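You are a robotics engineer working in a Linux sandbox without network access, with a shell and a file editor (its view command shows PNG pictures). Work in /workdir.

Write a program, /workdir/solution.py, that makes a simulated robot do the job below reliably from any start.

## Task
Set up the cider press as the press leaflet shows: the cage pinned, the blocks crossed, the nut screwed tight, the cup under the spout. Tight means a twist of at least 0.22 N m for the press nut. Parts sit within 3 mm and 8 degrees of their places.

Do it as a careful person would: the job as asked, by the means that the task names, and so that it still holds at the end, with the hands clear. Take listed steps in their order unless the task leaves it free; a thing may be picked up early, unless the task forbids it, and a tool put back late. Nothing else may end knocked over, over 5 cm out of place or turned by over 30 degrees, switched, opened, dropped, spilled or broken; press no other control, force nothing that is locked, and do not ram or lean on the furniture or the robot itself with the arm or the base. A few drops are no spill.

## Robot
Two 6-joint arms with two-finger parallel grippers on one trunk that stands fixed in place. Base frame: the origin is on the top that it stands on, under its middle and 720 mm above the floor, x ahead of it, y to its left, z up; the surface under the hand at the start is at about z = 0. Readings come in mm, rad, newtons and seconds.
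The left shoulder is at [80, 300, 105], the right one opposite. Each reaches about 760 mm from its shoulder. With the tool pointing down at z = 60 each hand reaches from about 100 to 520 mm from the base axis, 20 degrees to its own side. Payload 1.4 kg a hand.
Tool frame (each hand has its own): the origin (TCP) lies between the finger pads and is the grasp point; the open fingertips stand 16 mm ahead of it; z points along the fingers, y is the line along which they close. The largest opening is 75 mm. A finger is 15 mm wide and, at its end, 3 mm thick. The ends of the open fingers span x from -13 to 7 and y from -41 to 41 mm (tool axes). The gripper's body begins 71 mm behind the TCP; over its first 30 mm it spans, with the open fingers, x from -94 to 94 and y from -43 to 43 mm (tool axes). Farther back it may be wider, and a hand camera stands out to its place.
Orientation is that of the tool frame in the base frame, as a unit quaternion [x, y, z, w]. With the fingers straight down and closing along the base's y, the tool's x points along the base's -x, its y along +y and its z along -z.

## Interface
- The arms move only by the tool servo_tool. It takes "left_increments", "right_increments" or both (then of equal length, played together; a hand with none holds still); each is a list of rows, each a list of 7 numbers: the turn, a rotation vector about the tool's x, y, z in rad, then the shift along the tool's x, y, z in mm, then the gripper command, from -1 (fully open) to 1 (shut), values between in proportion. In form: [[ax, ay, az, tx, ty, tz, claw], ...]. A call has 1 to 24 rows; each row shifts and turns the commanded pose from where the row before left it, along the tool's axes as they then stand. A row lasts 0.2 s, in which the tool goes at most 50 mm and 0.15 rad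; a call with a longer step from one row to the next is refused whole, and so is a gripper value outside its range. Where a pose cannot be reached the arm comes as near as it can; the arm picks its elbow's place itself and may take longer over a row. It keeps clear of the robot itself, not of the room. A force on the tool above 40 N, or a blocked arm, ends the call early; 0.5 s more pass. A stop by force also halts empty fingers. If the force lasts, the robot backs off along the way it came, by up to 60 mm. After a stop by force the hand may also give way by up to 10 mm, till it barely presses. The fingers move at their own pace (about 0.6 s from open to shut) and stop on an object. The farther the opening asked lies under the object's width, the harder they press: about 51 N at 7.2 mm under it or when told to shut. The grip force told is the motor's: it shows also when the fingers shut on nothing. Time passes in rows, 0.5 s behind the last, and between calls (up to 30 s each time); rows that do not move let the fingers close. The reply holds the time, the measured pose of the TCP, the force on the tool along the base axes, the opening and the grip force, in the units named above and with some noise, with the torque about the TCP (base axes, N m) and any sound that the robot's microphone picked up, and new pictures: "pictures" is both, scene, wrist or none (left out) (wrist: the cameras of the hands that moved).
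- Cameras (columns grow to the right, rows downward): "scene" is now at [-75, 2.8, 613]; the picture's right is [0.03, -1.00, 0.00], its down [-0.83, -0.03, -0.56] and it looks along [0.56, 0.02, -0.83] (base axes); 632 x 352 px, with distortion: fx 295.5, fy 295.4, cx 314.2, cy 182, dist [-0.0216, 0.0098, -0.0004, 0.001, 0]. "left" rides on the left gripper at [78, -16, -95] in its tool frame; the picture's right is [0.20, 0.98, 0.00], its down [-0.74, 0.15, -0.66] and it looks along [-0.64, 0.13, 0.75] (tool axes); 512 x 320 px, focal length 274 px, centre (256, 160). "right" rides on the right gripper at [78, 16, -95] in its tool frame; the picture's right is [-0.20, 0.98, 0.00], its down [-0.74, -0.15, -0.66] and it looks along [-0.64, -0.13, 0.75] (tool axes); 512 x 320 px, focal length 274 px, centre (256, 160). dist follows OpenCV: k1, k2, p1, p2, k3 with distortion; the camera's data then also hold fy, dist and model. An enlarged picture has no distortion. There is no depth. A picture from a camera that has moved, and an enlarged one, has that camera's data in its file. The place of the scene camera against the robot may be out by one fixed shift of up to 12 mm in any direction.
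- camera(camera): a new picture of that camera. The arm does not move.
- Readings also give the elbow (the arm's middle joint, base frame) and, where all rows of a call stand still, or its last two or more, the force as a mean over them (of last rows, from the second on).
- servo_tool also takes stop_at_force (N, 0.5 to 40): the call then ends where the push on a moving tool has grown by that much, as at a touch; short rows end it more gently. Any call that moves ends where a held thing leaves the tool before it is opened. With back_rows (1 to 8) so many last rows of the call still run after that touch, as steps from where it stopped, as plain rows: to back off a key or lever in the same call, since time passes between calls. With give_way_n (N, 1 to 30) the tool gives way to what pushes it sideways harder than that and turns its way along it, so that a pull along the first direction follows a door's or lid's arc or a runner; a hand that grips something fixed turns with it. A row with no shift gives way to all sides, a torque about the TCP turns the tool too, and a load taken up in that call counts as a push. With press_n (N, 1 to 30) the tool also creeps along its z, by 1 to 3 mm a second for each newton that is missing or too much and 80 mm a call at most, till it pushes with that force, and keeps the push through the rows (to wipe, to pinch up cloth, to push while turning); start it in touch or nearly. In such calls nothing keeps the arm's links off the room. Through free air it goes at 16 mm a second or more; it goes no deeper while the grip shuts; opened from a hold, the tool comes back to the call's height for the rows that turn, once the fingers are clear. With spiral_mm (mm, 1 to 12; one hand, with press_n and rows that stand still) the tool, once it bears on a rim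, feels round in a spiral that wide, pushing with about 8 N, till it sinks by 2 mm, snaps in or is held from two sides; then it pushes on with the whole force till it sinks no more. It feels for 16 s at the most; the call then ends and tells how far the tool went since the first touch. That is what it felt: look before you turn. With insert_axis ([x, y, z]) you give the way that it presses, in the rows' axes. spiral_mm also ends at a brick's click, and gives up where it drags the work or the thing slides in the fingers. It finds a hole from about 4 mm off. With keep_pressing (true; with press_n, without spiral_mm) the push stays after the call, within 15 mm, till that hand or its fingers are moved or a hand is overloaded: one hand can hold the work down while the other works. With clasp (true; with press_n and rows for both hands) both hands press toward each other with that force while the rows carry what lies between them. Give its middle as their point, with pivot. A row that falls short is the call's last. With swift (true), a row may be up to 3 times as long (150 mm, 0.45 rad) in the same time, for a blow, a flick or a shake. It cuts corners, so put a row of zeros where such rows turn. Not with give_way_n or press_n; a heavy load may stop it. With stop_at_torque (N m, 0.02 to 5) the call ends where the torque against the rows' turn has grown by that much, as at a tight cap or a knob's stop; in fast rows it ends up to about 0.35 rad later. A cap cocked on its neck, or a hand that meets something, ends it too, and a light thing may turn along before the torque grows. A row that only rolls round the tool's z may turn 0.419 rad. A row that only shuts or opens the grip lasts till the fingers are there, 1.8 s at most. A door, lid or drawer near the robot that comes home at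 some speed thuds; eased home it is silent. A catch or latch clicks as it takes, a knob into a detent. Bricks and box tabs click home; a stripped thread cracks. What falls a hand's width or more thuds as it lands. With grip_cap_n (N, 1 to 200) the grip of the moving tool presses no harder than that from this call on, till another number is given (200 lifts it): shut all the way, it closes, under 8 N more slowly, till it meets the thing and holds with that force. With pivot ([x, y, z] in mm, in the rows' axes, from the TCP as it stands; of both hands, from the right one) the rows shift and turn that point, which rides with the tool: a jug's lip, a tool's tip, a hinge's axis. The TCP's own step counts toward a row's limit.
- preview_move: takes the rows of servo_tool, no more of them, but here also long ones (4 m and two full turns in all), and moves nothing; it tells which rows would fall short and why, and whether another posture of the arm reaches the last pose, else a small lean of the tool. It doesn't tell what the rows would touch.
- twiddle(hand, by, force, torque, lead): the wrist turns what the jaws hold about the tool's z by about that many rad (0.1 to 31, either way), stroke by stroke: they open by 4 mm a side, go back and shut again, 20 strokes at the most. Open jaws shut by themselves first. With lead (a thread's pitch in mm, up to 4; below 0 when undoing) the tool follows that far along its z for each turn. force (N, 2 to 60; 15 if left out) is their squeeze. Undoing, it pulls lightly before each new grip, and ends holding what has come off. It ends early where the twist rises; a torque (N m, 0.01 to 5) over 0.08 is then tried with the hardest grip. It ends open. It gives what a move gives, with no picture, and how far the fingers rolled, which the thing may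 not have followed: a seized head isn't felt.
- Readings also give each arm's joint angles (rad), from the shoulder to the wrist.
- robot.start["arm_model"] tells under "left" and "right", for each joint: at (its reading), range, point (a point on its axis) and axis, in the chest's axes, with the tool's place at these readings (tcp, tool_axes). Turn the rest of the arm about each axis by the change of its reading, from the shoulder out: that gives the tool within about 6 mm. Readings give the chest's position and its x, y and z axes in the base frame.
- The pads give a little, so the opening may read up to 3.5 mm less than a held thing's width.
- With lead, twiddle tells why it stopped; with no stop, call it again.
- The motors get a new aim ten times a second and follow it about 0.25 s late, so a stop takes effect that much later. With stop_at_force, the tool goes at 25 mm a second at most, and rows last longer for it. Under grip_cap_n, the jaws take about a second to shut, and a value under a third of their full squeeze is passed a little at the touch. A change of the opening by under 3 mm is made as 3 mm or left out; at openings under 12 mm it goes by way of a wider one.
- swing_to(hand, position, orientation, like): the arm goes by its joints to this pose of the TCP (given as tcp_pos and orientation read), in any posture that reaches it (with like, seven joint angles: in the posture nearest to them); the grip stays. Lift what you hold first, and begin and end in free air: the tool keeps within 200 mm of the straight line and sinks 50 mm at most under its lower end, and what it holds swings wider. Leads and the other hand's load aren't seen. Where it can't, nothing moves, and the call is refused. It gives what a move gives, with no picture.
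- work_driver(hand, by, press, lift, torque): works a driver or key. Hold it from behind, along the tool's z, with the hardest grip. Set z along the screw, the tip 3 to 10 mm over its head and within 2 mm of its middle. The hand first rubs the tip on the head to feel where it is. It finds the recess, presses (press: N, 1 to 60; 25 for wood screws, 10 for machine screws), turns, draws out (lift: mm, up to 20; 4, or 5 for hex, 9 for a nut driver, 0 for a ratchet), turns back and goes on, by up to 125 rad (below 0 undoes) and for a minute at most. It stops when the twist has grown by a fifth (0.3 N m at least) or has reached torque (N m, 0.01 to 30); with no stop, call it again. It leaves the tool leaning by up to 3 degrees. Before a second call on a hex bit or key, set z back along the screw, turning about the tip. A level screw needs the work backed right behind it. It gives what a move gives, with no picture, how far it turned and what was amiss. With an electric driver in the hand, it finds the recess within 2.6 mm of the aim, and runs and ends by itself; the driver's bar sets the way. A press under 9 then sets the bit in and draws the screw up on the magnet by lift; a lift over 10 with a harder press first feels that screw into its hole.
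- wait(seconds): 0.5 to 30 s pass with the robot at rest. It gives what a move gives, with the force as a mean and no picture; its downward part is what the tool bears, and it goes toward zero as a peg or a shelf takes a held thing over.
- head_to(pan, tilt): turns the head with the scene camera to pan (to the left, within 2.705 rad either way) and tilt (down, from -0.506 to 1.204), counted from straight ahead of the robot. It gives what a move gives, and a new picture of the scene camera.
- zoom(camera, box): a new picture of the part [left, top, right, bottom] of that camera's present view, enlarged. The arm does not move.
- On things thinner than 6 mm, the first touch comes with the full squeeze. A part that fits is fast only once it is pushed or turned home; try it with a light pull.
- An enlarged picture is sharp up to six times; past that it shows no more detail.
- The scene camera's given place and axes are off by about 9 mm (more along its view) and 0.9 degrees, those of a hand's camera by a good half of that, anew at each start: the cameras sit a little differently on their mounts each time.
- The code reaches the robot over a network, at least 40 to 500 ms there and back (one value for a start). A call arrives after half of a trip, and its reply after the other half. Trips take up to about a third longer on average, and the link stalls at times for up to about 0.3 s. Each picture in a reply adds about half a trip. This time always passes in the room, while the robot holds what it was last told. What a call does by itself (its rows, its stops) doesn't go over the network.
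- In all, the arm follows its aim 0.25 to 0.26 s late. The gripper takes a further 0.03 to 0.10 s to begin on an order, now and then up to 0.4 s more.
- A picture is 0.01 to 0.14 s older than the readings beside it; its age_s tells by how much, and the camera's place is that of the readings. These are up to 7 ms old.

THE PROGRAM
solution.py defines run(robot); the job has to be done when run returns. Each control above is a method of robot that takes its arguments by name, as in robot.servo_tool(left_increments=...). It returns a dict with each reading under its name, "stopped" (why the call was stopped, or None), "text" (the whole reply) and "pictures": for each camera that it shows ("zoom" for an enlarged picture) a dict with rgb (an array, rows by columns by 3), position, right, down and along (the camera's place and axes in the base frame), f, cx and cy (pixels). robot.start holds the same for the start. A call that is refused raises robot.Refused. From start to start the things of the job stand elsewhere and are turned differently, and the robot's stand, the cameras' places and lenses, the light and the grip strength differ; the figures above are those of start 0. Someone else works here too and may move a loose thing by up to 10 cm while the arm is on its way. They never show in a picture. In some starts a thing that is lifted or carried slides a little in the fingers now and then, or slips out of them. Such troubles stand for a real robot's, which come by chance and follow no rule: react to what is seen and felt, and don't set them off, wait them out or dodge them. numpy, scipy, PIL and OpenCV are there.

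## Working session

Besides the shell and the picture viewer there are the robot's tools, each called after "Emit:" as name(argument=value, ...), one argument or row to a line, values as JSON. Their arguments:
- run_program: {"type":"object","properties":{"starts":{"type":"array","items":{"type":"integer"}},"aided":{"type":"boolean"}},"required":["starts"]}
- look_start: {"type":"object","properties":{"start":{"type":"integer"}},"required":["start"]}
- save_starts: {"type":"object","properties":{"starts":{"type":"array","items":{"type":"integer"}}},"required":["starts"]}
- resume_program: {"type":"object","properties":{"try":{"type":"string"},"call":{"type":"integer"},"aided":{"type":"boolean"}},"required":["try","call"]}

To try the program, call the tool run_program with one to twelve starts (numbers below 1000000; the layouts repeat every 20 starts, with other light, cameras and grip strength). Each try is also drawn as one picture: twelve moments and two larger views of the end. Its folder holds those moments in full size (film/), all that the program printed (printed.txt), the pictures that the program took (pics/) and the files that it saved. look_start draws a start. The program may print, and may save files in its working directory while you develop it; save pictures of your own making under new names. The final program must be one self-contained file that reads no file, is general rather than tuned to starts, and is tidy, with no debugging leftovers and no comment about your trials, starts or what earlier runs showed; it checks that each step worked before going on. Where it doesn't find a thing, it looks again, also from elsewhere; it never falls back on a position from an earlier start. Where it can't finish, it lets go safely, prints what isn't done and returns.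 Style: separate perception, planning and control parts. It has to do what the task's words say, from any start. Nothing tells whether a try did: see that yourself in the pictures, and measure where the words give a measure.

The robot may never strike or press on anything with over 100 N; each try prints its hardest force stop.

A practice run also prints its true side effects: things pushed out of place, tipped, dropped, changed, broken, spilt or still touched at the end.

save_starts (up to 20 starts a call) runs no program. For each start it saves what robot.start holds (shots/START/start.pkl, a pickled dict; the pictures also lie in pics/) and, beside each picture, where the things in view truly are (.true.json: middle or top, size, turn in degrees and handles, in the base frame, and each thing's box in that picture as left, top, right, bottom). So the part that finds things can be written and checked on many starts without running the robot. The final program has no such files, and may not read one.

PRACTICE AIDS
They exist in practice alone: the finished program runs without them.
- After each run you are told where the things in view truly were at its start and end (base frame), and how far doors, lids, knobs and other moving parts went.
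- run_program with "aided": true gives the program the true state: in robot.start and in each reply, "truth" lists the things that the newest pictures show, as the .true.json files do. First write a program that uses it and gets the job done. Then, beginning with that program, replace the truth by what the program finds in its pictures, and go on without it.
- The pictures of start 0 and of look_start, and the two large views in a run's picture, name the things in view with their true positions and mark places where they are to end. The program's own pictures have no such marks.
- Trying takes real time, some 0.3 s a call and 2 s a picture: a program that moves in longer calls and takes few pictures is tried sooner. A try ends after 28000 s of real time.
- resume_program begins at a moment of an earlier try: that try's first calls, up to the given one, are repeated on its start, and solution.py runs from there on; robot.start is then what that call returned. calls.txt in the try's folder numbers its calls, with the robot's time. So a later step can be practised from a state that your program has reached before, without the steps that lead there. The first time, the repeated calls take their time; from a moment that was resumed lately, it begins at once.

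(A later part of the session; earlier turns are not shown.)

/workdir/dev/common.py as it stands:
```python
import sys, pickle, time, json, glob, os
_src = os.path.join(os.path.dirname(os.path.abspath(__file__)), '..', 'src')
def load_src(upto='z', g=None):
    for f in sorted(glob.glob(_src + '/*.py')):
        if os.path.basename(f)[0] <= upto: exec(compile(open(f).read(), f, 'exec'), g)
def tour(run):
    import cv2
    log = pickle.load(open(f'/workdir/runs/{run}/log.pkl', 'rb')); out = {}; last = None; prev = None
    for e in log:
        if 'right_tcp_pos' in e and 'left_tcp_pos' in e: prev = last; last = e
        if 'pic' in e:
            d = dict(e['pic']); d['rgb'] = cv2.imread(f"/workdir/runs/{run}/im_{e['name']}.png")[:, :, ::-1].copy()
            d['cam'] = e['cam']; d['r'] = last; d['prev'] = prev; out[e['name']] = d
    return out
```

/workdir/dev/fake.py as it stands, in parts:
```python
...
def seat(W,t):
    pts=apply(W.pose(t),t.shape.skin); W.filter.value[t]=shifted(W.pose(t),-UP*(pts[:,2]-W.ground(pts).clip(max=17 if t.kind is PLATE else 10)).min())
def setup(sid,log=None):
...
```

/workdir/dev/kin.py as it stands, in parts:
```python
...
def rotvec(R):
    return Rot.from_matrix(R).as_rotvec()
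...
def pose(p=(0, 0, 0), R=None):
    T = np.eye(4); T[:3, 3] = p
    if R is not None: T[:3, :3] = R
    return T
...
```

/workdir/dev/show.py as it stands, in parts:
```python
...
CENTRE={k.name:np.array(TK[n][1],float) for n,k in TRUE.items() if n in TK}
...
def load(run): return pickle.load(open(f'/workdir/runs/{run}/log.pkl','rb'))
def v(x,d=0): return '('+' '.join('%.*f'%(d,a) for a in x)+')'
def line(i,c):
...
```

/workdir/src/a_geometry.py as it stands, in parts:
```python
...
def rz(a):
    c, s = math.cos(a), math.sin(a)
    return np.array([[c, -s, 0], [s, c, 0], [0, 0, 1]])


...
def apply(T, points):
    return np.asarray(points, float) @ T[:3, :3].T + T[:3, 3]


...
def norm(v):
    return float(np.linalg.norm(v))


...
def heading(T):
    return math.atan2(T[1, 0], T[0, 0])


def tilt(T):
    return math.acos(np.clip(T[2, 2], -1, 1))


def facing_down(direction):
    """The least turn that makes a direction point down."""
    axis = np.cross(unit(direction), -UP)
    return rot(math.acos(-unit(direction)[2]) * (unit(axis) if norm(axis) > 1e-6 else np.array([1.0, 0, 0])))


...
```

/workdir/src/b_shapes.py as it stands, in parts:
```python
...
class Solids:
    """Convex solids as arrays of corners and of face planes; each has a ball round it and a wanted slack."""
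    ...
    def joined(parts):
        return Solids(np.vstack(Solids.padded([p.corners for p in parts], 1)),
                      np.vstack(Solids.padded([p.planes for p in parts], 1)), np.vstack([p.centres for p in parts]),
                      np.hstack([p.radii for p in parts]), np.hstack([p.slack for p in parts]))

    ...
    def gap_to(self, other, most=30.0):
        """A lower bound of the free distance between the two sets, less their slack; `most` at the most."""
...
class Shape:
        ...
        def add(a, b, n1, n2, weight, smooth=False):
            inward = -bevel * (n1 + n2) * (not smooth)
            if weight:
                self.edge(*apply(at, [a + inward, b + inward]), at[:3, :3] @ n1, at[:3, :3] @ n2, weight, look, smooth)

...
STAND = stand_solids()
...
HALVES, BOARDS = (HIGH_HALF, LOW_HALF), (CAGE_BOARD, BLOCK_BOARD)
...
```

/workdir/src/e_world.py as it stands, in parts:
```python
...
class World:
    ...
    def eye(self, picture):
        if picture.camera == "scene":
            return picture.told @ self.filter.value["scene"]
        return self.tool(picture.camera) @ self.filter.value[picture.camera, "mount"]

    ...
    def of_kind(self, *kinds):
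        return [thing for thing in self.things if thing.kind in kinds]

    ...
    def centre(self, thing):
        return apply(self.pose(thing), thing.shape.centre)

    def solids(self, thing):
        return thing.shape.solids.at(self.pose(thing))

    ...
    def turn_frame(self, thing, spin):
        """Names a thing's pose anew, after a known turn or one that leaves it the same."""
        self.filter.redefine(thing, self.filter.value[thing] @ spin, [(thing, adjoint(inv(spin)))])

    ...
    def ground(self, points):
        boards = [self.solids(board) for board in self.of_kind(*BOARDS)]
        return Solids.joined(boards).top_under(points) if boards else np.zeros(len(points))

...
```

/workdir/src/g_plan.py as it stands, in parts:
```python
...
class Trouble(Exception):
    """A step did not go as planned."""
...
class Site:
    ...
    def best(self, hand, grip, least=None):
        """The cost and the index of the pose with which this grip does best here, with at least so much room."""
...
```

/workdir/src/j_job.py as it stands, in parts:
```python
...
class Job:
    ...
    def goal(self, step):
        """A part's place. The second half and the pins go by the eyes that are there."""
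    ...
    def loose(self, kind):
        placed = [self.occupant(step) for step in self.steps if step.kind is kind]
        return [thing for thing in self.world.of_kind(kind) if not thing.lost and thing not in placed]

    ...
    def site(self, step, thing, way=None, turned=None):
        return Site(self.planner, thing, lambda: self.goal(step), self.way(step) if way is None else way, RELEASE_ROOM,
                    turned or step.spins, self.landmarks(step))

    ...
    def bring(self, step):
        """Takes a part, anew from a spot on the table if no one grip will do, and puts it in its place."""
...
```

```bash
cd /workdir && cat dev/fake.py; cat dev/state.py; cat dev/plan2.py
```

```text
"""fake.py starts..: runs the job on a kinematic stand-in, where the estimate is the truth"""
import sys; sys.path.insert(0,'/workdir/dev')
from common import *
load_src('z', globals())
np.set_printoptions(precision=2, suppress=True, linewidth=170)
BY={k.name:k for k in KINDS}
class Refused(Exception): pass
class Fake:
    Refused=Refused
    def __init__(s,sid):
        s.start=pickle.load(open(f'/workdir/shots/{sid}/start.pkl','rb')); s.T={h:read_pose(s.start,h) for h in SIDE}; s.gap={h:75. for h in SIDE}; s.clock=0; s.width=0; s.calls=0; s.pics=0; s.torque=lambda:0
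    def servo_tool(s,left_increments=None,right_increments=None,**kw):
        for h,rows in (('left',left_increments),('right',right_increments)):
            if not rows: continue
            assert 1<=len(rows)<=24,len(rows)
            for r in rows:
                assert norm(r[:3])<=0.15 and norm(r[3:6])<=50,r
                s.T[h]=moved(s.T[h],np.array(r[3:6]+r[:3])); q=inverse(h,s.T[h]); assert joint_room(q)>-0.01,(h,q)
                s.gap[h]=max(37.5*(1-r[6]),s.width if r[6]==1 else 0)
            s.clock+=0.2*len(rows)
        s.clock+=0.65; s.calls+=1; out={'stopped':None,'clock':s.clock}
        for h in SIDE:
            T=s.T[h]
            for _ in range(4): T=T@inv(braced(h,T,*s.J.arms.borne[h]))@s.T[h]
            out.update({h+'_tcp_pos':T[:3,3],h+'_orientation':Rotation.from_matrix(T[:3,:3]).as_quat(),h+'_finger_gap':s.gap[h],h+'_joint angles':np.insert(inverse(h,T),2,0),h+'_wrist_torque':[0,0,s.torque()],h+'_ft_force':[0,0,0]})
        return out
def seat(W,t):
    pts=apply(W.pose(t),t.shape.skin); W.filter.value[t]=shifted(W.pose(t),-UP*(pts[:,2]-W.ground(pts).clip(max=17 if t.kind is PLATE else 10)).min())
def setup(sid,log=None):
    R=Fake(sid); J=R.J=Job(R); W=J.world; V=J.watcher; log=[] if log is None else log
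    for n,T in pickle.load(open(f'/workdir/tmp/L{sid}.pkl','rb')): W.add(BY[n],T)
    for t in W.things:
        if t.kind in PARTS: seat(W,t)
    V.unseen=V.unseen[:0]
    def pic(*a): R.pics+=1; R.clock+=0.5; return True
    def observe(p,focus=(),most=0): W.filter.cov*=0.3; return list(focus)
    V.survey=V.search_fall=V.aim_head=V.hand_picture=V.scene_picture=V.table_picture=V.find_turn=pic; V.calibrate=lambda p:0; V.observe=observe
    g=J.arms.shut
    def shut(hand,grip,sq): R.width=grip.width; return g(hand,grip,sq)
    J.arms.shut=shut; u=J.arms.set_gap
    def set_gap(hand,gap):
        if gap: R.width=0
        u(hand,gap)
    J.arms.set_gap=set_gap; tk=J.skills.take
    def take(p):
        if p.spot is not None or p.cost>2.5: log.append('%s:%s%.1f%s'%(p.thing.kind.name[:4],p.hand[0],p.cost,'' if p.spot is None else ' via'))
        tk(p)
    J.skills.take=take; st=J.planner.stroke; si=J.planner.stir
    def stroke(n): r=st(n); log.append('%s%.0f'%(r[0][0],np.degrees(r[3]))); return r
    def stir(n): r=si(n); log.append('stir %s%.2f'%(r[0][0],math.acos(-r[1][2,2]))); return r
    J.planner.stroke,J.planner.stir=stroke,stir; vw=J.planner.view
    def view(h,p,d=330.): q=vw(h,p,d); log.append('v'+h[0]+'-'*(q is None)); return q
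    J.planner.view=view
    R.torque=lambda: 0.8*any(t.turns and W.pose(t)[2,3]<W.pose(J.press())[2,3]+NUT_SEAT for t in W.things)
    return R,J
if __name__=='__main__':
    MOST_TROUBLES=3
    for sid in map(int,sys.argv[1:]):
        log=[]; R,J=setup(sid,log); t=time.process_time(); J.run(); print(sid,'clock %.0f calls %d pics %d cpu %.0f'%(R.clock,R.calls,R.pics,time.process_time()-t),' '.join(log),flush=True)
"""state(run, call): the job's estimate at a logged moment, on the kinematic stand-in"""
import sys; sys.path.insert(0,'/workdir/dev')
exec(open('/workdir/dev/fake.py').read().split("if __name__")[0])
def state(run,call):
    LOG,EV=pickle.load(open(f'/workdir/runs/{run}/log.pkl','rb')); sid=int(run.split('start')[1])%20
    R,J=setup(sid); W=J.world; W.things=[]
    ops=[e for e in EV if e['tag']=='op' and e['call']<=call]; e=ops[-1]
    for n,T,h,lost,fitted,tn,fallen in e['after']:
        t=W.add(BY[n],T); t.lost,t.fitted,t.turns=lost,fitted,tn
    for h in SIDE:
        if 'joints' in e: W.filter.value[h,'joints']=e['joints'][h]; continue
        A,b=[],[]
        for o in ops[-120:]:
            r=next(c[2] for c in LOG[o['call']::-1] if h+'_tcp_pos' in c[2]); q=inverse(h,read_pose(r,h)); q2=inverse(h,o['tools'][h])
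            if q is not None and q2 is not None: A.append(error_basis(q)); b.append(q2-q)
        A=np.vstack(A); b=np.hstack(b); W.filter.value[h,'joints']=np.linalg.solve(A.T@A+0.3*np.eye(15),A.T@b)
    for h in SIDE: R.T[h]=forward(h,PARK); W.arm_at(h,R.T[h],PARK)
    W.filter.cov*=1e-4
    return R,J,LOG,EV
"""plan2.py starts..: plans every step (teleporting the parts) and tells what limits those without a plan"""
from fake import *
from collections import Counter
def why(site,hand,grip,T,W):
    tool,near=T@grip.tool,near_pose(T,grip); wide=grip.opening(site.room); out=[]
    O=[(t.kind.name[:5],W.solids(t)) for t in W.things if t is not site.thing]+[('room',ROOM)]
    for nm,spot,gap,w in [('grip',tool,wide,0)]+[('way',shifted(tool,s),round(grip.width),0) for s in site.way]+[('near',near,wide,2)]:
        q=inverse(hand,spot)
        if q is None: out.append((-9,nm+':reach')); continue
        F=link_frames(hand,q); L=[l.at(f) for l,f in zip(LINKS,F)]; G=gripper_solids(hand,gap).at(F[-1])
        for n,p in (('fing',fingers_shape(gap).solids.at(F[-1])),('palm',PALMS[hand].at(F[-1])),('arm',Solids.joined(L[1:]))):
            out+=[(p.gap_to(o)+2.5*('cage' in m or 'block' in m and o.radii.max()>100)-w,f'{nm}:{n}-{m}') for m,o in O]
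        out+=[(G.gap_to(L[2])-2-w,nm+':self'),(G.gap_to(Solids.joined(L[:2]))+6-w,nm+':self01')]
    out+=[(gripper_solids(hand,wide).at(s).gap_to(site.thing.shape.solids.at(T),8)+1.5,'own') for s in (tool,near)]
    return min(out)
def limits(site,W,P):
    res=[]
    for hand,grip in P.choices(site.thing):
        for c,i in site.reach(hand,grip)[:24]: res.append((site.clearance(hand,grip,site.poses[i]),hand,grip,i))
    res.sort(key=lambda r:-r[0]); rs=[(why(site,h,g,site.poses[i],W),h) for r,h,g,i in res[:25]]; rs.sort(key=lambda r:-r[0][0])
    return 'reach %d, ok %s, best %s'%(len(res),dict(Counter(r[1][0] for r in res if r[0]>-1)),['%s %.0f %s'%(h[0],*w) for w,h in rs[:3]])
def check(J,verbose=True):
    W,P=J.world,J.planner; line=[]; bad=[]
    def take(p): line.append('EARLY %s(%s%.1f)'%(p.thing.kind.name[:4],p.hand[0],p.cost)); W.filter.value[p.thing]=p.spot
    def drag(t,hand,tool,shift):
        line.append('DRAG %s %s%s'%(t.kind.name[:4],hand[0],shift[:2].round())); T=W.pose(t); W.filter.value[t]=pose(T[:3,3]+shift,rz(heading(T))); seat(W,t)
    J.skills.take,J.skills.put,J.skills.drag=take,lambda *a,**k:0,drag; t0=time.process_time(); J.make_room(); line.append('{%.0fs}'%(time.process_time()-t0))
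    for st in J.steps:
        t0=time.process_time()
        for n in range(3):
            plan=J.plan(st)
            if not plan: J.pull_near(st.kind); plan=J.plan(st)
            if not plan or plan.spot is None: break
            line.append('%s via(%s%.1f)'%(st.kind.name[:4],plan.hand[0],plan.cost)); W.filter.value[plan.thing]=plan.spot
        placed=[J.occupant(s) for s in J.steps]; loose=[t for t in W.of_kind(st.kind) if t not in placed]
        if not loose: line.append('(no %s)'%st.kind.name); loose=[W.add(st.kind,np.eye(4))]; plan=None
        elif not plan or plan.spot is not None:
            bad.append((st.name,loose[0]))
            if verbose:
                th=loose[0]; print('   NO PLAN',st.name,W.centre(th).round(),'tilt %.0f'%np.degrees(tilt(W.pose(th))))
                print('      pick',limits(P.pick_site(th),W,P)); print('      place',limits(J.site(st,th),W,P))
        elif plan.cost>2.5: line.append('%s %s%.1f'%(st.kind.name[:4],plan.hand[0],plan.cost))
        if time.process_time()-t0>12: line.append('[%.0fs]'%(time.process_time()-t0))
        W.filter.value[plan.thing if plan else loose[0]]=J.goal(st)
    return line,bad
if __name__=='__main__':
    for sid in map(int,sys.argv[1:]):
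        R,J=setup(sid); line,bad=check(J); print(sid,' '.join(line),flush=True)
```

```bash
cd /workdir && cat src/e_world.py; sed -n 1,190p src/d_search.py
```

```text
# ======================================================================================
# Perception: one estimate of the cameras, the arms' errors and the things
# ======================================================================================

class Filter:
    """A Kalman filter over named poses and vectors. A pose's error is a twist in its own axes.
    A linear function of the errors is a list of terms (name, matrix)."""

    def __init__(self):
        self.value, self.slot, self.cov = {}, {}, np.zeros((0, 0))

    def add(self, key, value, cov):
        if key not in self.slot:
            self.slot[key] = slice(len(self.cov), len(self.cov) + len(cov))
            self.cov = np.pad(self.cov, (0, len(cov)))
        self.value[key] = value
        self.fade(key, 0.0, cov)

    def fade(self, key, keep, cov):
        """Keeps a share of an error and adds an independent one."""
        slot = self.slot[key]
        self.cov[slot] *= keep
        self.cov[:, slot] *= keep
        self.cov[slot, slot] += cov

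    def matrix(self, terms):
        H = np.zeros((len(terms[0][1]), len(self.cov)))
        for key, block in terms:
            H[:, self.slot[key]] += block
        return H

    def shake(self, terms, cov):
        """Adds one error that several values share; the terms tell what it does to each."""
        G = self.matrix([(key, block.T) for key, block in terms])
        self.cov += G.T @ cov @ G

    def spread(self, terms):
        H = self.matrix(terms)
        return H @ self.cov @ H.T

    def redefine(self, key, value, terms):
        A = np.eye(len(self.cov))
        A[self.slot[key]] = self.matrix(terms)
        self.value[key], self.cov = value, A @ self.cov @ A.T

    def update(self, terms, information, drive):
        """Takes in a measurement of the terms; `drive` is its information times its value."""
        H = self.matrix(terms)
        shared = self.cov @ H.T
        gain = shared @ np.linalg.inv(np.eye(len(H)) + information @ H @ shared)
        step, cov = gain @ drive, self.cov - gain @ information @ shared.T
        self.cov = (cov + cov.T) / 2
        for key, value in self.value.items():
            change = step[self.slot[key]]
            self.value[key] = moved(value, change) if value.ndim == 2 else value + change


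class Thing:
    def __init__(self, kind):
        self.kind, self.shape, self.hand = kind, kind.shape, None
        self.lost, self.fallen = False, False  # not where it was believed to be; slipped out of the fingers
        self.fitted, self.turns = kind is PRESS, 0.0  # a part of the press; how far it has been screwed on
        self.seated = False  # its height and level are known from what it lies on
        self.share, self.misses = 0.0, 0  # how much of it the last picture could show; pictures in a row that lacked it


def read_pose(readings, hand):
    return pose(readings[hand + "_tcp_pos"], Rotation.from_quat(readings[hand + "_orientation"]).as_matrix())


def error_basis(q):
    """How offsets, gain errors and sag turn into errors of the joint angles."""
    sag = np.zeros((6, 3))
    sag[1, 0], sag[2, 1], sag[3, 2] = math.sin(q[1]), math.sin(q[1] + q[2]), math.sin(q[1] + q[2] + q[3])
    return np.hstack([np.eye(6), np.diag(q - [0, 0.4, 1.4, 1, np.pi / 2, 0]), sag])


class World:
    """Where everything truly is, as far as the readings and the pictures tell."""

    PLAY, JOINT_ERRORS = variances(0.7, 0.0035), np.diag([0.025] * 6 + [0.012] * 9) ** 2

    def __init__(self, start):
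        self.filter, self.things, self.told_mount, self.told_shift = Filter(), [], {}, {hand: [] for hand in SIDE}
        self.read, self.q, self.gap, self.head = {}, {}, {}, np.array(start["pictures"]["scene"]["position"])
        self.filter.add("scene", np.eye(4), variances(11.0, 0.012))
        for hand in SIDE:
            turn = read_pose(start, hand)[:3, :3].T @ Picture(start["pictures"][hand], hand).told[:3, :3]
            self.told_mount[hand] = pose(CAMERA_AT * [1, SIDE[hand], 1], turn)
            self.filter.add((hand, "mount"), self.told_mount[hand], variances([3.5, 3.5, 5], 0.007))
            self.filter.add((hand, "joints"), np.zeros(15), self.JOINT_ERRORS)
            self.filter.add((hand, "play"), np.zeros(6), self.PLAY)
        self.take(start)

    def take(self, readings):
        for hand in SIDE:
            self.gap[hand] = readings[hand + "_finger_gap"]
            self.arm_at(hand, read_pose(readings, hand), np.delete(readings[hand + "_joint angles"], 2))

    def take_picture(self, picture):
        """A hand's picture tells where that arm has come to rest, but for a fixed shift against its readings."""
        hand = picture.camera
        T = picture.told @ inv(self.told_mount[hand])
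        self.told_shift[hand].append((T - self.read[hand])[:3, 3])
        self.arm_at(hand, shifted(T, -np.median(self.told_shift[hand], axis=0)), self.q[hand])

    def arm_at(self, hand, T, q):
        way = twist_between(self.read.get(hand, T), T)
        way = norm(way[:3]) + 150 * norm(way[3:])
        keep = math.exp(-way / 150) * (0.97 if way > 1 else 1)
        self.filter.value[hand, "play"] *= keep
        self.filter.fade((hand, "play"), keep, (1 - keep ** 2) * self.PLAY)
        exact = inverse(hand, T)
        self.read[hand], self.q[hand] = T, q if exact is None or abs(exact - q).max() > 0.1 else exact

    # ---- the arms

    def joint_error(self, hand, q):
        return error_basis(q) @ self.filter.value[hand, "joints"]

    def joints(self, hand):
        return self.q[hand] + self.joint_error(hand, self.q[hand])

    def tool(self, hand):
        return moved(forward(hand, self.joints(hand)), self.filter.value[hand, "play"])

    def joints_to_read(self, hand, q):
        return q - self.joint_error(hand, q - self.joint_error(hand, q))

    def pose_to_read(self, hand, T):
        """What the arm reads when its tool is truly at a pose."""
        q = inverse(hand, moved(T, -self.filter.value[hand, "play"]))
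        return self.read[hand] @ inv(self.tool(hand)) @ T if q is None else forward(hand, self.joints_to_read(hand, q))

    def tool_terms(self, hand, q=None):
        q = self.joints(hand) if q is None else q
        frames = link_frames(hand, q)
        return [((hand, "joints"), joint_twists(hand, frames) @ error_basis(q)), ((hand, "play"), adjoint(frames[-1]))]

    def doubt(self, hand, q=None):
        """The standard error of the tool's place, now or in another posture."""
        A = adjoint(inv(self.tool(hand) if q is None else forward(hand, q)))[:3]
        return math.sqrt(np.linalg.eigvalsh(self.filter.spread([(key, A @ J) for key, J in self.tool_terms(hand, q)]))[2])

    def distrust(self, hand):
        """Takes in that an arm may not be where it is believed to be."""
        self.filter.fade((hand, "joints"), 1.0, 0.15 * self.JOINT_ERRORS)

    def robot_solids(self, hands=SIDE):
        return Solids.joined([solids for hand in hands for solids in (
            arm_solids(hand, self.joints(hand)), gripper_solids(hand, round(self.gap[hand])).at(self.tool(hand)))])

    # ---- the cameras

    def eye(self, picture):
        if picture.camera == "scene":
            return picture.told @ self.filter.value["scene"]
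        return self.tool(picture.camera) @ self.filter.value[picture.camera, "mount"]

    def eye_terms(self, picture):
        own = adjoint(self.eye(picture))
        if picture.camera == "scene":
            return [("scene", own)]
        return self.tool_terms(picture.camera) + [((picture.camera, "mount"), own)]

    # ---- the things

    def of_kind(self, *kinds):
        return [thing for thing in self.things if thing.kind in kinds]

    def pose(self, thing):
        T = self.filter.value[thing]
        return self.tool(thing.hand) @ T if thing.hand else T

    def centre(self, thing):
        return apply(self.pose(thing), thing.shape.centre)

    def solids(self, thing):
        return thing.shape.solids.at(self.pose(thing))

    def seen_terms(self, thing, picture):
        """The twist of a thing against a picture's eye, in the thing's axes."""
        A = adjoint(inv(self.pose(thing)))
        carried = self.tool_terms(thing.hand) if thing.hand else []
        return ([(thing, np.eye(6))] + [(key, A @ J) for key, J in carried]
                + [(key, -A @ J) for key, J in self.eye_terms(picture)])

    def slack(self, thing, shift, turn=None):
        """A covariance for a thing's pose; a held thing turns about the pads. A round thing's spin is left as it is."""
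        turn = shift / thing.shape.levers if turn is None else np.ones(3) * turn
        pivot = apply(inv(self.filter.value[thing]), PAD) if thing.hand else thing.shape.centre
        return about(pivot, variances(shift, turn * [1, 1, 1 if thing.kind.folds else 1e-3]))

    def loosen(self, thing, shift, turn=None):
        free = np.array([1, 1, 0.1, 0.1, 0.1, 1]) if thing.seated else np.ones(6)
        self.filter.fade(thing, 1.0, self.slack(thing, shift, turn) * np.outer(free, free))

    def jolt(self, shift, turn):
        """The press may have slid on the table, with all that is fitted to it."""
        for press in self.of_kind(PRESS):
            terms = [(thing, adjoint(inv(self.pose(thing)) @ self.pose(press))) for thing in self.things if thing.fitted]
            self.filter.shake(terms, variances([shift, shift, 0], [0, 0, turn]))

    def add(self, kind, T):
        thing = Thing(kind)
        self.filter.add(thing, T, self.slack(thing, 30, 0.15))
        self.things.append(thing)
        return thing

    def turn_frame(self, thing, spin):
        """Names a thing's pose anew, after a known turn or one that leaves it the same."""
        self.filter.redefine(thing, self.filter.value[thing] @ spin, [(thing, adjoint(inv(spin)))])

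    def attach(self, thing, hand, grip):
        """From now on the thing rides with the tool, which aimed at this pose on it; the fingers have centred it."""
        off = apply(inv(self.tool(hand)) @ self.pose(thing) @ grip, PAD) - PAD
        in_hand = pose(off * [1, 0, 1]) @ inv(grip)
        thing.hand, thing.fitted, thing.seated, A = hand, False, False, adjoint(inv(in_hand) @ pose(PAD))
        self.filter.add(thing, in_hand, A @ variances([1.3, 0.5, 1.3], [0.02, 0.03, 0.03]) @ A.T)

    def detach(self, thing):
        T = self.pose(thing)
        terms = [(thing, np.eye(6))] + [(key, adjoint(inv(T)) @ J) for key, J in self.tool_terms(thing.hand)]
        thing.hand = None
        self.filter.redefine(thing, T, terms)
        self.loosen(thing, 0.7, 0.02)

    def measure(self, terms, fit, picture, floor=0.25):
        """Takes in a fit. The floor stands for the errors of the shape itself."""
        shape, eye = fit.shape, self.eye(picture)
        depth = norm(apply(fit.pose, shape.centre) - eye[:3, 3])
        error = sighting_cov(shape, fit.pose, eye, floor, floor * depth / shape.radius, 1.5 * floor / shape.levers)
        soften = np.linalg.inv(np.eye(6) + fit.information @ error)
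        self.filter.update(terms, soften @ fit.information, soften @ fit.drive)

    def ground(self, points):
        boards = [self.solids(board) for board in self.of_kind(*BOARDS)]
        return Solids.joined(boards).top_under(points) if boards else np.zeros(len(points))

    def touch_down(self, thing, ground, error):
        """Takes in that a thing touches a ground, which is given as a function of points."""
        T = self.pose(thing)
        points = apply(T, thing.shape.skin)
        gaps = points[:, 2] - ground(points)
        lowest = (adjoint(inv(pose(points[gaps.argmin()]))) @ adjoint(T))[2:3]
        self.filter.update([(thing, lowest)], np.array([[error ** -2]]), np.array([-gaps.min() * error ** -2]))

    def seat(self, thing, press, height):
        """Takes in that a thing lies level at a height over the foot of the press."""
        T, information = inv(self.pose(press)) @ self.pose(thing), np.diag(np.array([0.3, 0.004, 0.004]) ** -2)
        terms = [(thing, adjoint(pose(R=T[:3, :3]))[2:5]), (press, -adjoint(pose(-T[:3, 3]))[2:5])]
        self.filter.update(terms, information, information @ [height - T[2, 3], T[1, 2], -T[0, 2]])
        thing.seated = True

    def rest(self, thing):
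        """Takes in that a thing rests on the table, on a board or in a pin holder."""
        self.touch_down(thing, lambda points: 6.0, 8.0)
        T = self.pose(thing)
        points = apply(T, thing.shape.skin[thing.shape.skin[:, 2] < 5])
        heights = np.array([self.ground(points + [x, y, 0]) for x, y in ((0, 0), (8, 0), (-8, 0), (0, 8), (0, -8))])
        if thing.kind not in PARTS:
            height, errors = 0.0, [0.3, 0.002, 0.002]
        elif thing.kind is PIN and tilt(T) < 0.3:
            height, errors = BOARD_TOP, [1.0, 0.02, 0.02]
        elif np.ptp(heights) < 2 and tilt(T) < 0.14:
            height, errors = heights.mean(), [4.0, 0.012, 0.012]
        else:
            return self.touch_down(thing, lambda points: self.ground(points).clip(max=17), 5.0)
        information = np.diag(np.array(errors) ** -2.0)
        self.filter.update([(thing, adjoint(pose(R=T[:3, :3]))[2:5])], information,
                           information @ [height - T[2, 3], T[1, 2], -T[0, 2]])


# ======================================================================================
# Perception: searching the table for a shape
# ======================================================================================

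TEMPLATE_POINTS, EDGE_LEVELS = 42, 6


@functools.lru_cache(None)
def template(shape, direction):
    """Points on the edges that show from a direction, about the shape's centre, and the edges' directions."""
    toward = unit(direction)
    eye_at = shape.centre + 700 * toward
    shown, outline = shown_edges(shape, eye_at)
    along = (shape.b - shape.a)[shown]
    lengths = np.linalg.norm(np.cross(along, toward), axis=1) * (shape.weight * np.where(outline, 1, 0.6))[shown]
    k, share = spread_over(lengths, lengths.sum() / 160)
    points = shape.a[shown[k]] + share[:, None] * along[k]
    seen = np.nonzero(~shape.solids.hide(points, eye_at, -0.6))[0]
    chosen = seen[np.linspace(0, len(seen) - 1, TEMPLATE_POINTS).astype(int)]
    return points[chosen] - shape.centre, along[k[chosen]]


class TopView:
    """A picture's edges, laid on level planes over a box of a floor; arrays are indexed by x, then y."""

    def __init__(self, picture, eye, box, cell, contrast, floor):
        self.picture, self.eye, self.cell, self.box, self.floor = picture, eye, cell, np.array(box, float), floor
        self.eye_at = eye[:3, 3] - floor * UP
        self.cells = ((self.box[1] - self.box[0]) / cell).astype(int) + 1
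        self.rim = 52 if cell < 4 else 40
        corner, size = self.box[0] - self.rim * cell, self.cells + 2 * self.rim
        heights = np.arange(0, min(45 * cell, 0.55 * self.eye_at[2]) + cell, cell)
        spots = corner + cell * np.arange(size.max())[:, None]
        spots = [self.eye_at[:2] + (spots - self.eye_at[:2]) * self.eye_at[2] / (self.eye_at[2] - z) for z in heights]
        ends = np.array([s[n, [0, 1]] for s in (spots[0], spots[-1]) for n in (0, size - 1)])
        origin, fine = np.maximum(ends.min(0), corner - 200), cell / 2
        self.size = tuple(((np.minimum(ends.max(0), corner + size * cell + 200) - origin) / fine).astype(int)[::-1])
        self.index = [[np.round((s[:size[a], a] - origin[a]) / fine).astype(int) for a in (0, 1)] for s in spots]
        lens = np.array([[picture.f, 0, picture.middle[0]], [0, picture.f, picture.middle[1]], [0, 0, 1]])
        self.to_picture = lens @ eye[:3, :3].T @ np.column_stack([[0, fine, 0], [fine, 0, 0], [*origin, 0] - self.eye_at])
        blur = 0.3 * fine * picture.f / norm([*self.box.mean(0), 0] - self.eye_at)
        flat = self.flattened(cv2.GaussianBlur(picture.channels, (0, 0), blur), cv2.BORDER_REPLICATE)
        maps = [np.clip(m * EDGE_LEVELS / 0.85 + 1.2, 0, EDGE_LEVELS).astype(np.uint8) for m in edge_maps(flat, 2, contrast)]
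        self.layers = np.array([[m.take(i, 0, mode="clip").take(k, 1, mode="clip") for m in maps] for i, k in self.index])

    def flattened(self, image, border):
        return cv2.warpPerspective(image, self.to_picture, self.size, borderMode=border,
                                   flags=cv2.WARP_INVERSE_MAP | cv2.INTER_LINEAR)

    def erase(self, solids):
        """Lets what these solids cover in the picture count neither for nor against a shape."""
        free = np.ones((self.picture.height, self.picture.width), np.uint8)
        for pixels, depth in zip(*self.picture.project(self.eye, solids.corners)):
            if depth.min() > 20:
                outline = cv2.convexHull(pixels.astype(np.int32))
                cv2.fillConvexPoly(free, outline, 0)
                cv2.polylines(free, [outline], True, 0, 5)
        free = self.flattened(free, cv2.BORDER_CONSTANT)
        for layer, (i, k) in zip(self.layers, self.index):
            keep = free.take(i, 0, mode="clip").take(k, 1, mode="clip")
            layer *= keep
            layer += 2 - 2 * keep

    def search(self, shape, turns, count):
        """The likeliest few poses of a shape that touches the floor in one of these orientations."""
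        heights = [-((shape.hull - shape.centre) @ R[2]).min() for R in turns]
        tiles = np.ceil(self.cells * self.cell / max(0.42 * self.eye_at[2], 100)).astype(int)
        cuts = [np.linspace(0, cells, n + 1).astype(int) for cells, n in zip(self.cells, tiles)]
        found = []
        for (i0, i1), (k0, k1) in itertools.product(*(zip(c, c[1:]) for c in cuts)):
            windows = np.lib.stride_tricks.sliding_window_view(self.layers, (i1 - i0, k1 - k0), (2, 3))
            middle = self.box[0] + self.cell * np.array([i0 + i1, k0 + k1]) / 2
            for R, z in zip(turns, heights):
                toward = unit(self.eye_at - [*middle, z])
                points, along = (v @ R.T for v in template(shape, tuple(np.round(4 * toward @ R))))
                along = along[:, :2] - along[:, 2:] * toward[:2] / toward[2]
                i, k = np.round(points[:, :2] / self.cell).astype(int).clip(-self.rim, self.rim).T + self.rim
                layer = np.round((points[:, 2] + z) / self.cell).astype(int).clip(0, len(windows) - 1)
                score = windows[layer, sectors(along * [1, -1]), i + i0, k + k0].sum(0, dtype=np.uint8)
                for value, k, i in peaks(score, 1 if len(turns) > 3 else 3, 4):
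                    found.append((value, np.array([*(self.box[0] + self.cell * np.array([i + i0, k + k0])), z]), R))
        poses = []
        for _, centre, R in sorted(found, key=lambda f: -f[0])[:60 * count]:
            T = pose(centre + self.floor * UP - R @ shape.centre, R)
            moves = [np.linalg.norm(apply(T - other, shape.hull), axis=1).max() for other in poses]
            if min(moves, default=np.inf) > 0.17 * shape.radius + 8 and sum(m < shape.radius for m in moves) < 3:
                poses.append(T)
            if len(poses) == count:
                break
        return poses


@functools.lru_cache(None)
def orientations(kind, tilted):
    """The ways that a thing of this kind may stand: level, or tilted by a board's edge."""
    fineness = kind.cell * (3.2 if tilted else 2.2) / kind.shape.levers[2]
    count = math.ceil(2 * np.pi / kind.folds / fineness) if kind.folds else 1
    yaws = [rz(2 * np.pi * n / count / max(kind.folds, 1)) for n in range(count)]
    if not tilted:
        return [R for R in yaws if kind is not LEAFLET or R[0, 0] > 0.5]
    rings = round(kind.lean / max(0.14, 5 / kind.shape.radius))
    return [rot(kind.lean * ring / (rings + 0.3) * rz(a)[0]) @ R for ring in range(1, rings + 1)
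            for a in np.arange(6 * ring) * np.pi / (3 * ring) for R in yaws]


@functools.lru_cache(None)
def fallen_orientations(kind):
    """The ways that a thing of this kind may lie after a fall."""
    count = math.ceil(2 * np.pi * kind.shape.radius / (2.6 * kind.cell))
    leans = [np.eye(3)] + [rot(0.22 * rz(a)[0]) for a in np.arange(4) * np.pi / 2]
    return [rz(2 * np.pi * n / count) @ lean @ facing_down(down) for down in kind.falls for lean in leans for n in range(count)]


def variances(shift, turn):
    return np.diag(np.concatenate([np.broadcast_to(shift, 3), np.broadcast_to(turn, 3)]) ** 2.0)


def about(centre, cov):
    """The covariance of a pose's twist, from that of a twist about a point of it."""
    A = adjoint(pose(centre))
    return A @ cov @ A.T


def sighting_cov(shape, T, eye, across, along, turn):
    """A covariance that is wide along the line of sight."""
    ray = unit(apply(inv(T), eye[:3, 3]) - shape.centre)
    cov = variances(across, turn)
    cov[:3, :3] += along ** 2 * np.outer(ray, ray)
    return about(shape.centre, cov)


class Finder:
    """Searches one picture for things that lie within a box, on floors at these heights."""

    def __init__(self, picture, eye, box, blockers, floors=(0,)):
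        self.picture, self.eye, self.box, self.floors = picture, eye, box, floors
        self.blockers, self.views = list(blockers), {}

    def view(self, kind, floor):
        key = (kind.cell, kind.contrast, floor)
        if key not in self.views:
            self.views[key] = TopView(self.picture, self.eye, self.box, *key)
            self.views[key].erase(Solids.joined([solids for solids, _ in self.blockers]))
        return self.views[key]

    def explain(self, solids):
        self.blockers.append((solids, -0.3))
        for view in self.views.values():
            view.erase(solids)

    def fit(self, kind, T):
        """The fit near a pose, with its evidence: the match, lowered where little shows or the colour is wrong."""
        turn = 0.02 + 3.5 / kind.shape.radius if kind in PARTS else [0.01, 0.01, 0.03]
        cov = sighting_cov(kind.shape, T, self.eye, 3 if kind in PARTS else 5, 12, turn)
        fit = Fit(kind.shape, T, self.picture, self.eye, cov, self.blockers, shifts=False)
        fit.evidence = fit.score * min(1.0, 0.5 + 0.75 * fit.seen * min(1.0, fit.samples.framed + 0.3))
        if fit.match and kind.colour and not kind.colour(*fit.samples.tint(self.picture)):
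            fit.evidence *= 0.7
        if kind.lean:
            fit.evidence -= min(0.07 * (tilt(fit.pose) / kind.lean) ** 2, 0.08)
        return fit

    def mark(self, kind, T):
        return mark_shows(kind, T, self.picture, self.eye, self.blockers)

    def best(self, kind, known, tilted, fallen):
        """The best fit of a kind, apart from those at the known places."""
        fit = self.best_of(kind, known, orientations(kind, False))
        if tilted and kind.lean and fit.evidence < 0.68:
            fit = max(fit, self.best_of(kind, known, orientations(kind, True)), key=lambda f: f.evidence)
        fits = [fit]
        if fallen and kind.falls:
            fits.append(self.best_of(kind, known, fallen_orientations(kind)))
        elif kind in BOARDS:
            fits += [self.fit(kind, fit.pose @ pose(R=rz(n * np.pi / 2))) for n in (1, 2, 3)]
        elif kind is PRESS:
            turned = [fit.pose @ pose(R=rz(a)) for a in np.radians(np.arange(0, 360, 2))]
            fits = [self.fit(kind, max(turned, key=lambda T: self.mark(kind, T)))]
        return max(fits, key=lambda f: f.evidence)

    def best_of(self, kind, known, turns):
        count = 14 if kind in BOARDS or len(turns) > 300 else 7
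        fits = [self.fit(kind, T) for floor in self.floors for T in self.view(kind, floor).search(kind.shape, turns, count)]
        for fit, place in itertools.product(fits, known):
            centre = apply(fit.pose, kind.shape.centre)
            if norm(np.cross(unit(centre - self.eye[:3, 3]), place - centre)) < 14:
                fit.evidence = 0.0
        return max(fits, key=lambda f: f.evidence)
```

```bash
cd /workdir && export OMP_NUM_THREADS=1 OPENBLAS_NUM_THREADS=1 && sed -n 1,180p src/a_geometry.py | grep -n -A14 "def facing_down\|def tool_pose\|def inverse\|JOINT_LOW =" | head -90; cat > tmp/q5.py <<'EOF'
import sys; sys.path.insert(0,'/workdir/dev')
exec(open('/workdir/dev/show.py').read().split("if __name__")[0])
LOG,EV=load('012_start43')
ops=[e for e in EV if e['tag']=='op']
for e in ops:
    if e['call']>60 and e['op'] in('survey','search','observe'):
        s=[(n,T) for n,T,*_ in e['after'] if n=='low-eyed half']
        print(e['call'],e['op'],[(v(apply(T,CENTRE[n])),v(T[:3,2],2),v(T[:3,1],2)) for n,T in s])
print([t for t in LOG[-1][2].get('truth',[]) if 'low' in t['name']] or [t for c in LOG[-8:] for t in c[2].get('truth',[]) if 'low' in t['name']][-1])
EOF
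python3 tmp/q5.py | awk 'NR<8 || NR>1000 {print} END{print}' | cut -c1-600
```

```text
20:JOINT_LOW = np.array([-2.583, -1.535, 0.035, -1.535, 0.035, -2.059])
21-JOINT_HIGH = np.array([3.019, 2.059, 3.054, 1.535, 3.106, 2.059])
22-UPPER_ARM, FOREARM, FOREARM_BEND, WRIST = 264.0, 252.24, 0.2402, 74.0
23-TCP_FROM_WRIST, CAMERA_AT = np.array([44.0, 0.0, 166.2]), np.array([77.8, -16.1, -95.0])
24-STIFFNESS = np.array([80, 80, 80, 15, 15, 15]) * 1000.0  # N mm a rad
25-UP = np.array([0.0, 0.0, 1.0])
26-
27-
28-def rot(vector):
29-    return cv2.Rodrigues(np.array(vector, float))[0]
30-
31-
32-def rotvec(R):
33-    return Rotation.from_matrix(R).as_rotvec()
34-
--
115:def facing_down(direction):
116-    """The least turn that makes a direction point down."""
117-    axis = np.cross(unit(direction), -UP)
118-    return rot(math.acos(-unit(direction)[2]) * (unit(axis) if norm(axis) > 1e-6 else np.array([1.0, 0, 0])))
119-
120-
121:def tool_pose(p, yaw=0.0, lean=0.0):
122-    """Fingers down, leaning by `lean` toward the heading `yaw`; the camera is on the near side."""
123-    return pose(p, rz(yaw) @ ry(np.pi - lean))
124-
125-
126-def link_frames(hand, q):
127-    """The frames of the six joints and of the tool."""
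128-    s = SIDE[hand]
129-    frames = [pose([60, 300 * s, 105], rz(-s * q[0]))]
130-    for p, R in (([20, 0, 0], ry(q[1])), ([0, 0, UPPER_ARM], ry(q[2])), ([-60, 0, 245], ry(q[3])),
131-                 ([0, 0, WRIST], rx(-s * (q[4] - np.pi / 2))), ([0, 0, 0], rz(-s * q[5])), (TCP_FROM_WRIST, None)):
132-        frames.append(frames[-1] @ pose(p, R))
133-    return frames
134-
135-
--
147:def inverse(hand, T):
148-    """The joint angles (elbow up) for a tool pose, or None beyond the arm's length."""
149-    s = SIDE[hand]
150-    wrist = T[:3, 3] - T[:3, :3] @ TCP_FROM_WRIST - [60, 300 * s, 105]
151-    swing = math.atan2(wrist[1], wrist[0])
152-    R = rz(-swing) @ T[:3, :3]
153-    pitch = math.atan2(R[0, 2], R[2, 2])
154-    pitch += 2 * np.pi * (pitch < -1)
155-    out = math.hypot(wrist[0], wrist[1]) - 20 - WRIST * math.sin(pitch)
156-    high = wrist[2] - WRIST * math.cos(pitch)
157-    cosine = (out ** 2 + high ** 2 - UPPER_ARM ** 2 - FOREARM ** 2) / (2 * UPPER_ARM * FOREARM)
158-    if abs(cosine) > 1:
159-        return None
160-    bend = math.acos(cosine)
161-    shoulder = math.atan2(out, high) - math.atan2(FOREARM * math.sin(bend), UPPER_ARM + FOREARM * cosine)
64 search [('(287 507 42)', '(0.16 0.99 0.00)', '(-0.00 0.00 -1.00)')]
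71 survey [('(288 507 42)', '(0.16 0.99 0.00)', '(-0.00 0.00 -1.00)')]
72 observe [('(288 507 42)', '(0.16 0.99 0.00)', '(-0.00 0.00 -1.00)')]
79 survey [('(288 507 42)', '(0.16 0.99 0.00)', '(-0.00 0.00 -1.00)')]
81 observe [('(288 507 43)', '(0.16 0.99 0.00)', '(-0.01 0.00 -1.00)')]
90 survey [('(288 507 43)', '(0.16 0.99 0.00)', '(-0.01 0.00 -1.00)')]
91 observe [('(288 507 43)', '(0.16 0.99 0.00)', '(-0.01 0.00 -1.00)')]
[{'name': 'low-eyed cage half', 'centre': [274.0, 510.0, 42.0], 'size': [84.0, 190.0, 85.0], 'yaw': 86.0, 'tilt': 90, 'foot_top_z': [0.0, 84.0]}]
```

```bash
cd /workdir && export OMP_NUM_THREADS=1 OPENBLAS_NUM_THREADS=1 && cat > dev/falls.py <<'EOF'
"""falls.py kind fall N [seed]: can the planner bring a thing that has fallen near its place? (teleporting)"""
from fake import *
def teleport(J,line):
    W=J.world
    def take(p): line.append('take(%s%.1f)'%(p.hand[0],p.cost)); J.last=p; W.turn_frame(p.thing,p.spin); assert norm(rotvec(p.spin[:3,:3]))<1e-6 or p.thing.kind.folds!=1
    def put(site,surely=True):
        p=J.last; i=site.best(p.hand,p.grip,-3.5)[1]
        if i is None: raise Trouble('cannot be put as held')
        T=site.poses[i]; W.filter.value[site.thing]=T; line.append('put@%s t%.0f'%(W.centre(site.thing)[:2].round(),np.degrees(tilt(T)))); return True
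    def drag(t,hand,tool,shift):
        line.append('DRAG'); T=W.pose(t); W.filter.value[t]=pose(T[:3,3]+shift,rz(heading(T))); seat(W,t)
    J.skills.take,J.skills.put,J.skills.drag=take,put,drag; J.look_again=lambda k:0
def scene(name,fall,rng,at=None):
    sid=int(rng.integers(20)); R,J=setup(sid); W=J.world; W.filter.cov*=1e-3
    steps=[s for s in J.steps if s.kind.name.endswith(name)]; st=steps[rng.integers(len(steps))]
    if not W.of_kind(st.kind): return scene(name,fall,rng)
    for s in J.steps[:J.steps.index(st)]:
        c=J.loose(s.kind) or [W.add(s.kind,np.eye(4))]; W.filter.value[c[0]]=J.goal(s); c[0].fitted=True
    c=J.loose(st.kind)
    if not c: return scene(name,fall,rng)
    th=c[0]; W.things=[t for t in W.things if t not in c[1:] or st.kind in HALVES]; home=W.centre(th)
    others=Solids.joined([STAND]+[W.solids(t) for t in W.things if t is not th and t.kind not in BOARDS])
    for _ in range(400):
        Rm=rz(rng.uniform(0,2*np.pi))@(facing_down(st.kind.falls[fall]) if fall>=0 else np.eye(3)); p=home+np.r_[rng.normal(0,55,2),0]
        W.filter.value[th]=pose(p-Rm@th.shape.centre,Rm); seat(W,th)
        pts=apply(W.pose(th),th.shape.skin); low=pts[pts[:,2]<pts[:,2].min()+4]
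        if abs(p[1])<530 and 100<p[0]<600 and W.solids(th).gap_to(others)>2 and np.ptp(W.ground(low))<2: return sid,J,st,th
    return scene(name,fall,rng)
if __name__=='__main__':
    name,fall,N=sys.argv[1],int(sys.argv[2]),int(sys.argv[3]); rng=np.random.default_rng(int(sys.argv[4]) if len(sys.argv)>4 else 0); good=0
    for n in range(N):
        sid,J,st,th=scene(name,fall,rng); W=J.world; line=[]; teleport(J,line); t0=time.process_time()
        head='L%d %s z%s'%(sid,W.centre(th).round(),W.pose(th)[:2,2].round(1))
        try: J.bring(st); good+=1; ok='ok  '
        except Trouble as e: ok='FAIL'; line.append(str(e)[:22])
        if ok=='FAIL' or os.environ.get('V'): print(ok,head,' '.join(line),'%.0fs'%(time.process_time()-t0),flush=True)
    print(name,fall,'%d/%d'%(good,N))
EOF
cd dev; (V=1 timeout 500 python3 falls.py half 0 16 > ../tmp/f0.txt 2>&1 &) ; (timeout 500 python3 falls.py pin 0 16; timeout 200 python3 falls.py cup 0 10; timeout 200 python3 falls.py block 0 8 ) 2>&1 | tail -40; sleep 20; cat ../tmp/f0.txt
```

```text
FAIL L3 [377. 212.  17.] z[ 0.8 -0.5] no pin is found within 1s
FAIL L15 [145. 277.   7.] z[-0.8  0.6] no pin is found within 1s
FAIL L7 [240.  78.   7.] z[ 0.4 -0.9] no pin is found within 1s
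pin 0 13/16
FAIL L19 [384. 187.  37.] z[1. 0.] no cup is found within 3s
FAIL L10 [514. 332.  27.] z[ 0.9 -0.4] no cup is found within 3s
cup 0 8/10
FAIL L17 [ 362. -327.   54.] z[-0.1  1. ] no block is found with 10s
FAIL L13 [ 368. -401.   54.] z[ 0.6 -0.8] no block is found with 4s
FAIL L16 [ 216. -310.   54.] z[-0.7  0.7] no block is found with 13s
FAIL L7 [ 153. -316.   44.] z[-0.6 -0.8] no block is found with 4s
FAIL L8 [ 367. -266.   44.] z[ 0.8 -0.6] no block is found with 6s
block 0 3/8
ok   L17 [408. 274.  52.] z[-1.  -0.1] take(l6.8) put@[400.   0.] t0 take(r0.6) put@[ 292. -190.] t0 2s
ok   L3 [388. 313.  52.] z[ 0.3 -1. ] take(r7.4) put@[200.  50.] t0 take(r0.6) put@[ 292. -190.] t0 2s
ok   L8 [554.  58.  42.] z[-0.7  0.7] take(l4.8) put@[300.  25.] t0 take(r0.8) put@[ 291. -120.] t0 2s
FAIL L5 [384. 198.  52.] z[ 0.9 -0.4] no high-eyed half is f 1s
ok   L14 [382. 488.  42.] z[-0.8  0.7] take(l5.9) put@[175. -25.] t0 take(l1.8) put@[ 291. -120.] t0 2s
ok   L7 [302. 485.  42.] z[-0.1 -1. ] take(l5.2) put@[175.  50.] t0 take(r0.8) put@[ 291. -120.] t0 3s
ok   L10 [410. 499.  42.] z[ 0.4 -0.9] take(l5.9) put@[325. 350.] t0 take(l1.7) put@[ 291. -120.] t0 2s
ok   L10 [309. 506.  42.] z[-0.6 -0.8] take(l4.7) put@[225.  50.] t0 take(r0.8) put@[ 291. -120.] t0 2s
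ok   L14 [366. 294.  52.] z[-1.   0.1] take(l6.8) put@[300.  50.] t0 take(r0.6) put@[ 291. -189.] t0 2s
ok   L11 [347. 416.  52.] z[-0.3 -1. ] take(l6.3) put@[175.  50.] t0 take(r1.4) put@[291. -70.] t0 3s
ok   L15 [346. 523.  42.] z[-0.6 -0.8] take(l4.7) put@[200. 125.] t0 take(r0.9) put@[ 292. -120.] t0 2s
ok   L12 [351. 345.  52.] z[-1.  -0.3] take(r7.4) put@[225.  25.] t0 take(r0.6) put@[ 291. -189.] t0 2s
FAIL L15 [390. 226.  52.] z[0.4 0.9] no high-eyed half is f 1s
ok   L3 [285. 360.  52.] z[-0. -1.] take(r4.4) put@[175.  50.] t0 take(r0.7) put@[ 292. -120.] t0 2s
ok   L1 [243. 465.  42.] z[ 1.  -0.1] take(l8.7) put@[175.   0.] t0 take(r0.8) put@[ 291. -120.] t0 2s
FAIL L3 [233. 488.  42.] z[ 1.  -0.1] no low-eyed half is fo 11s
half 0 13/16
```

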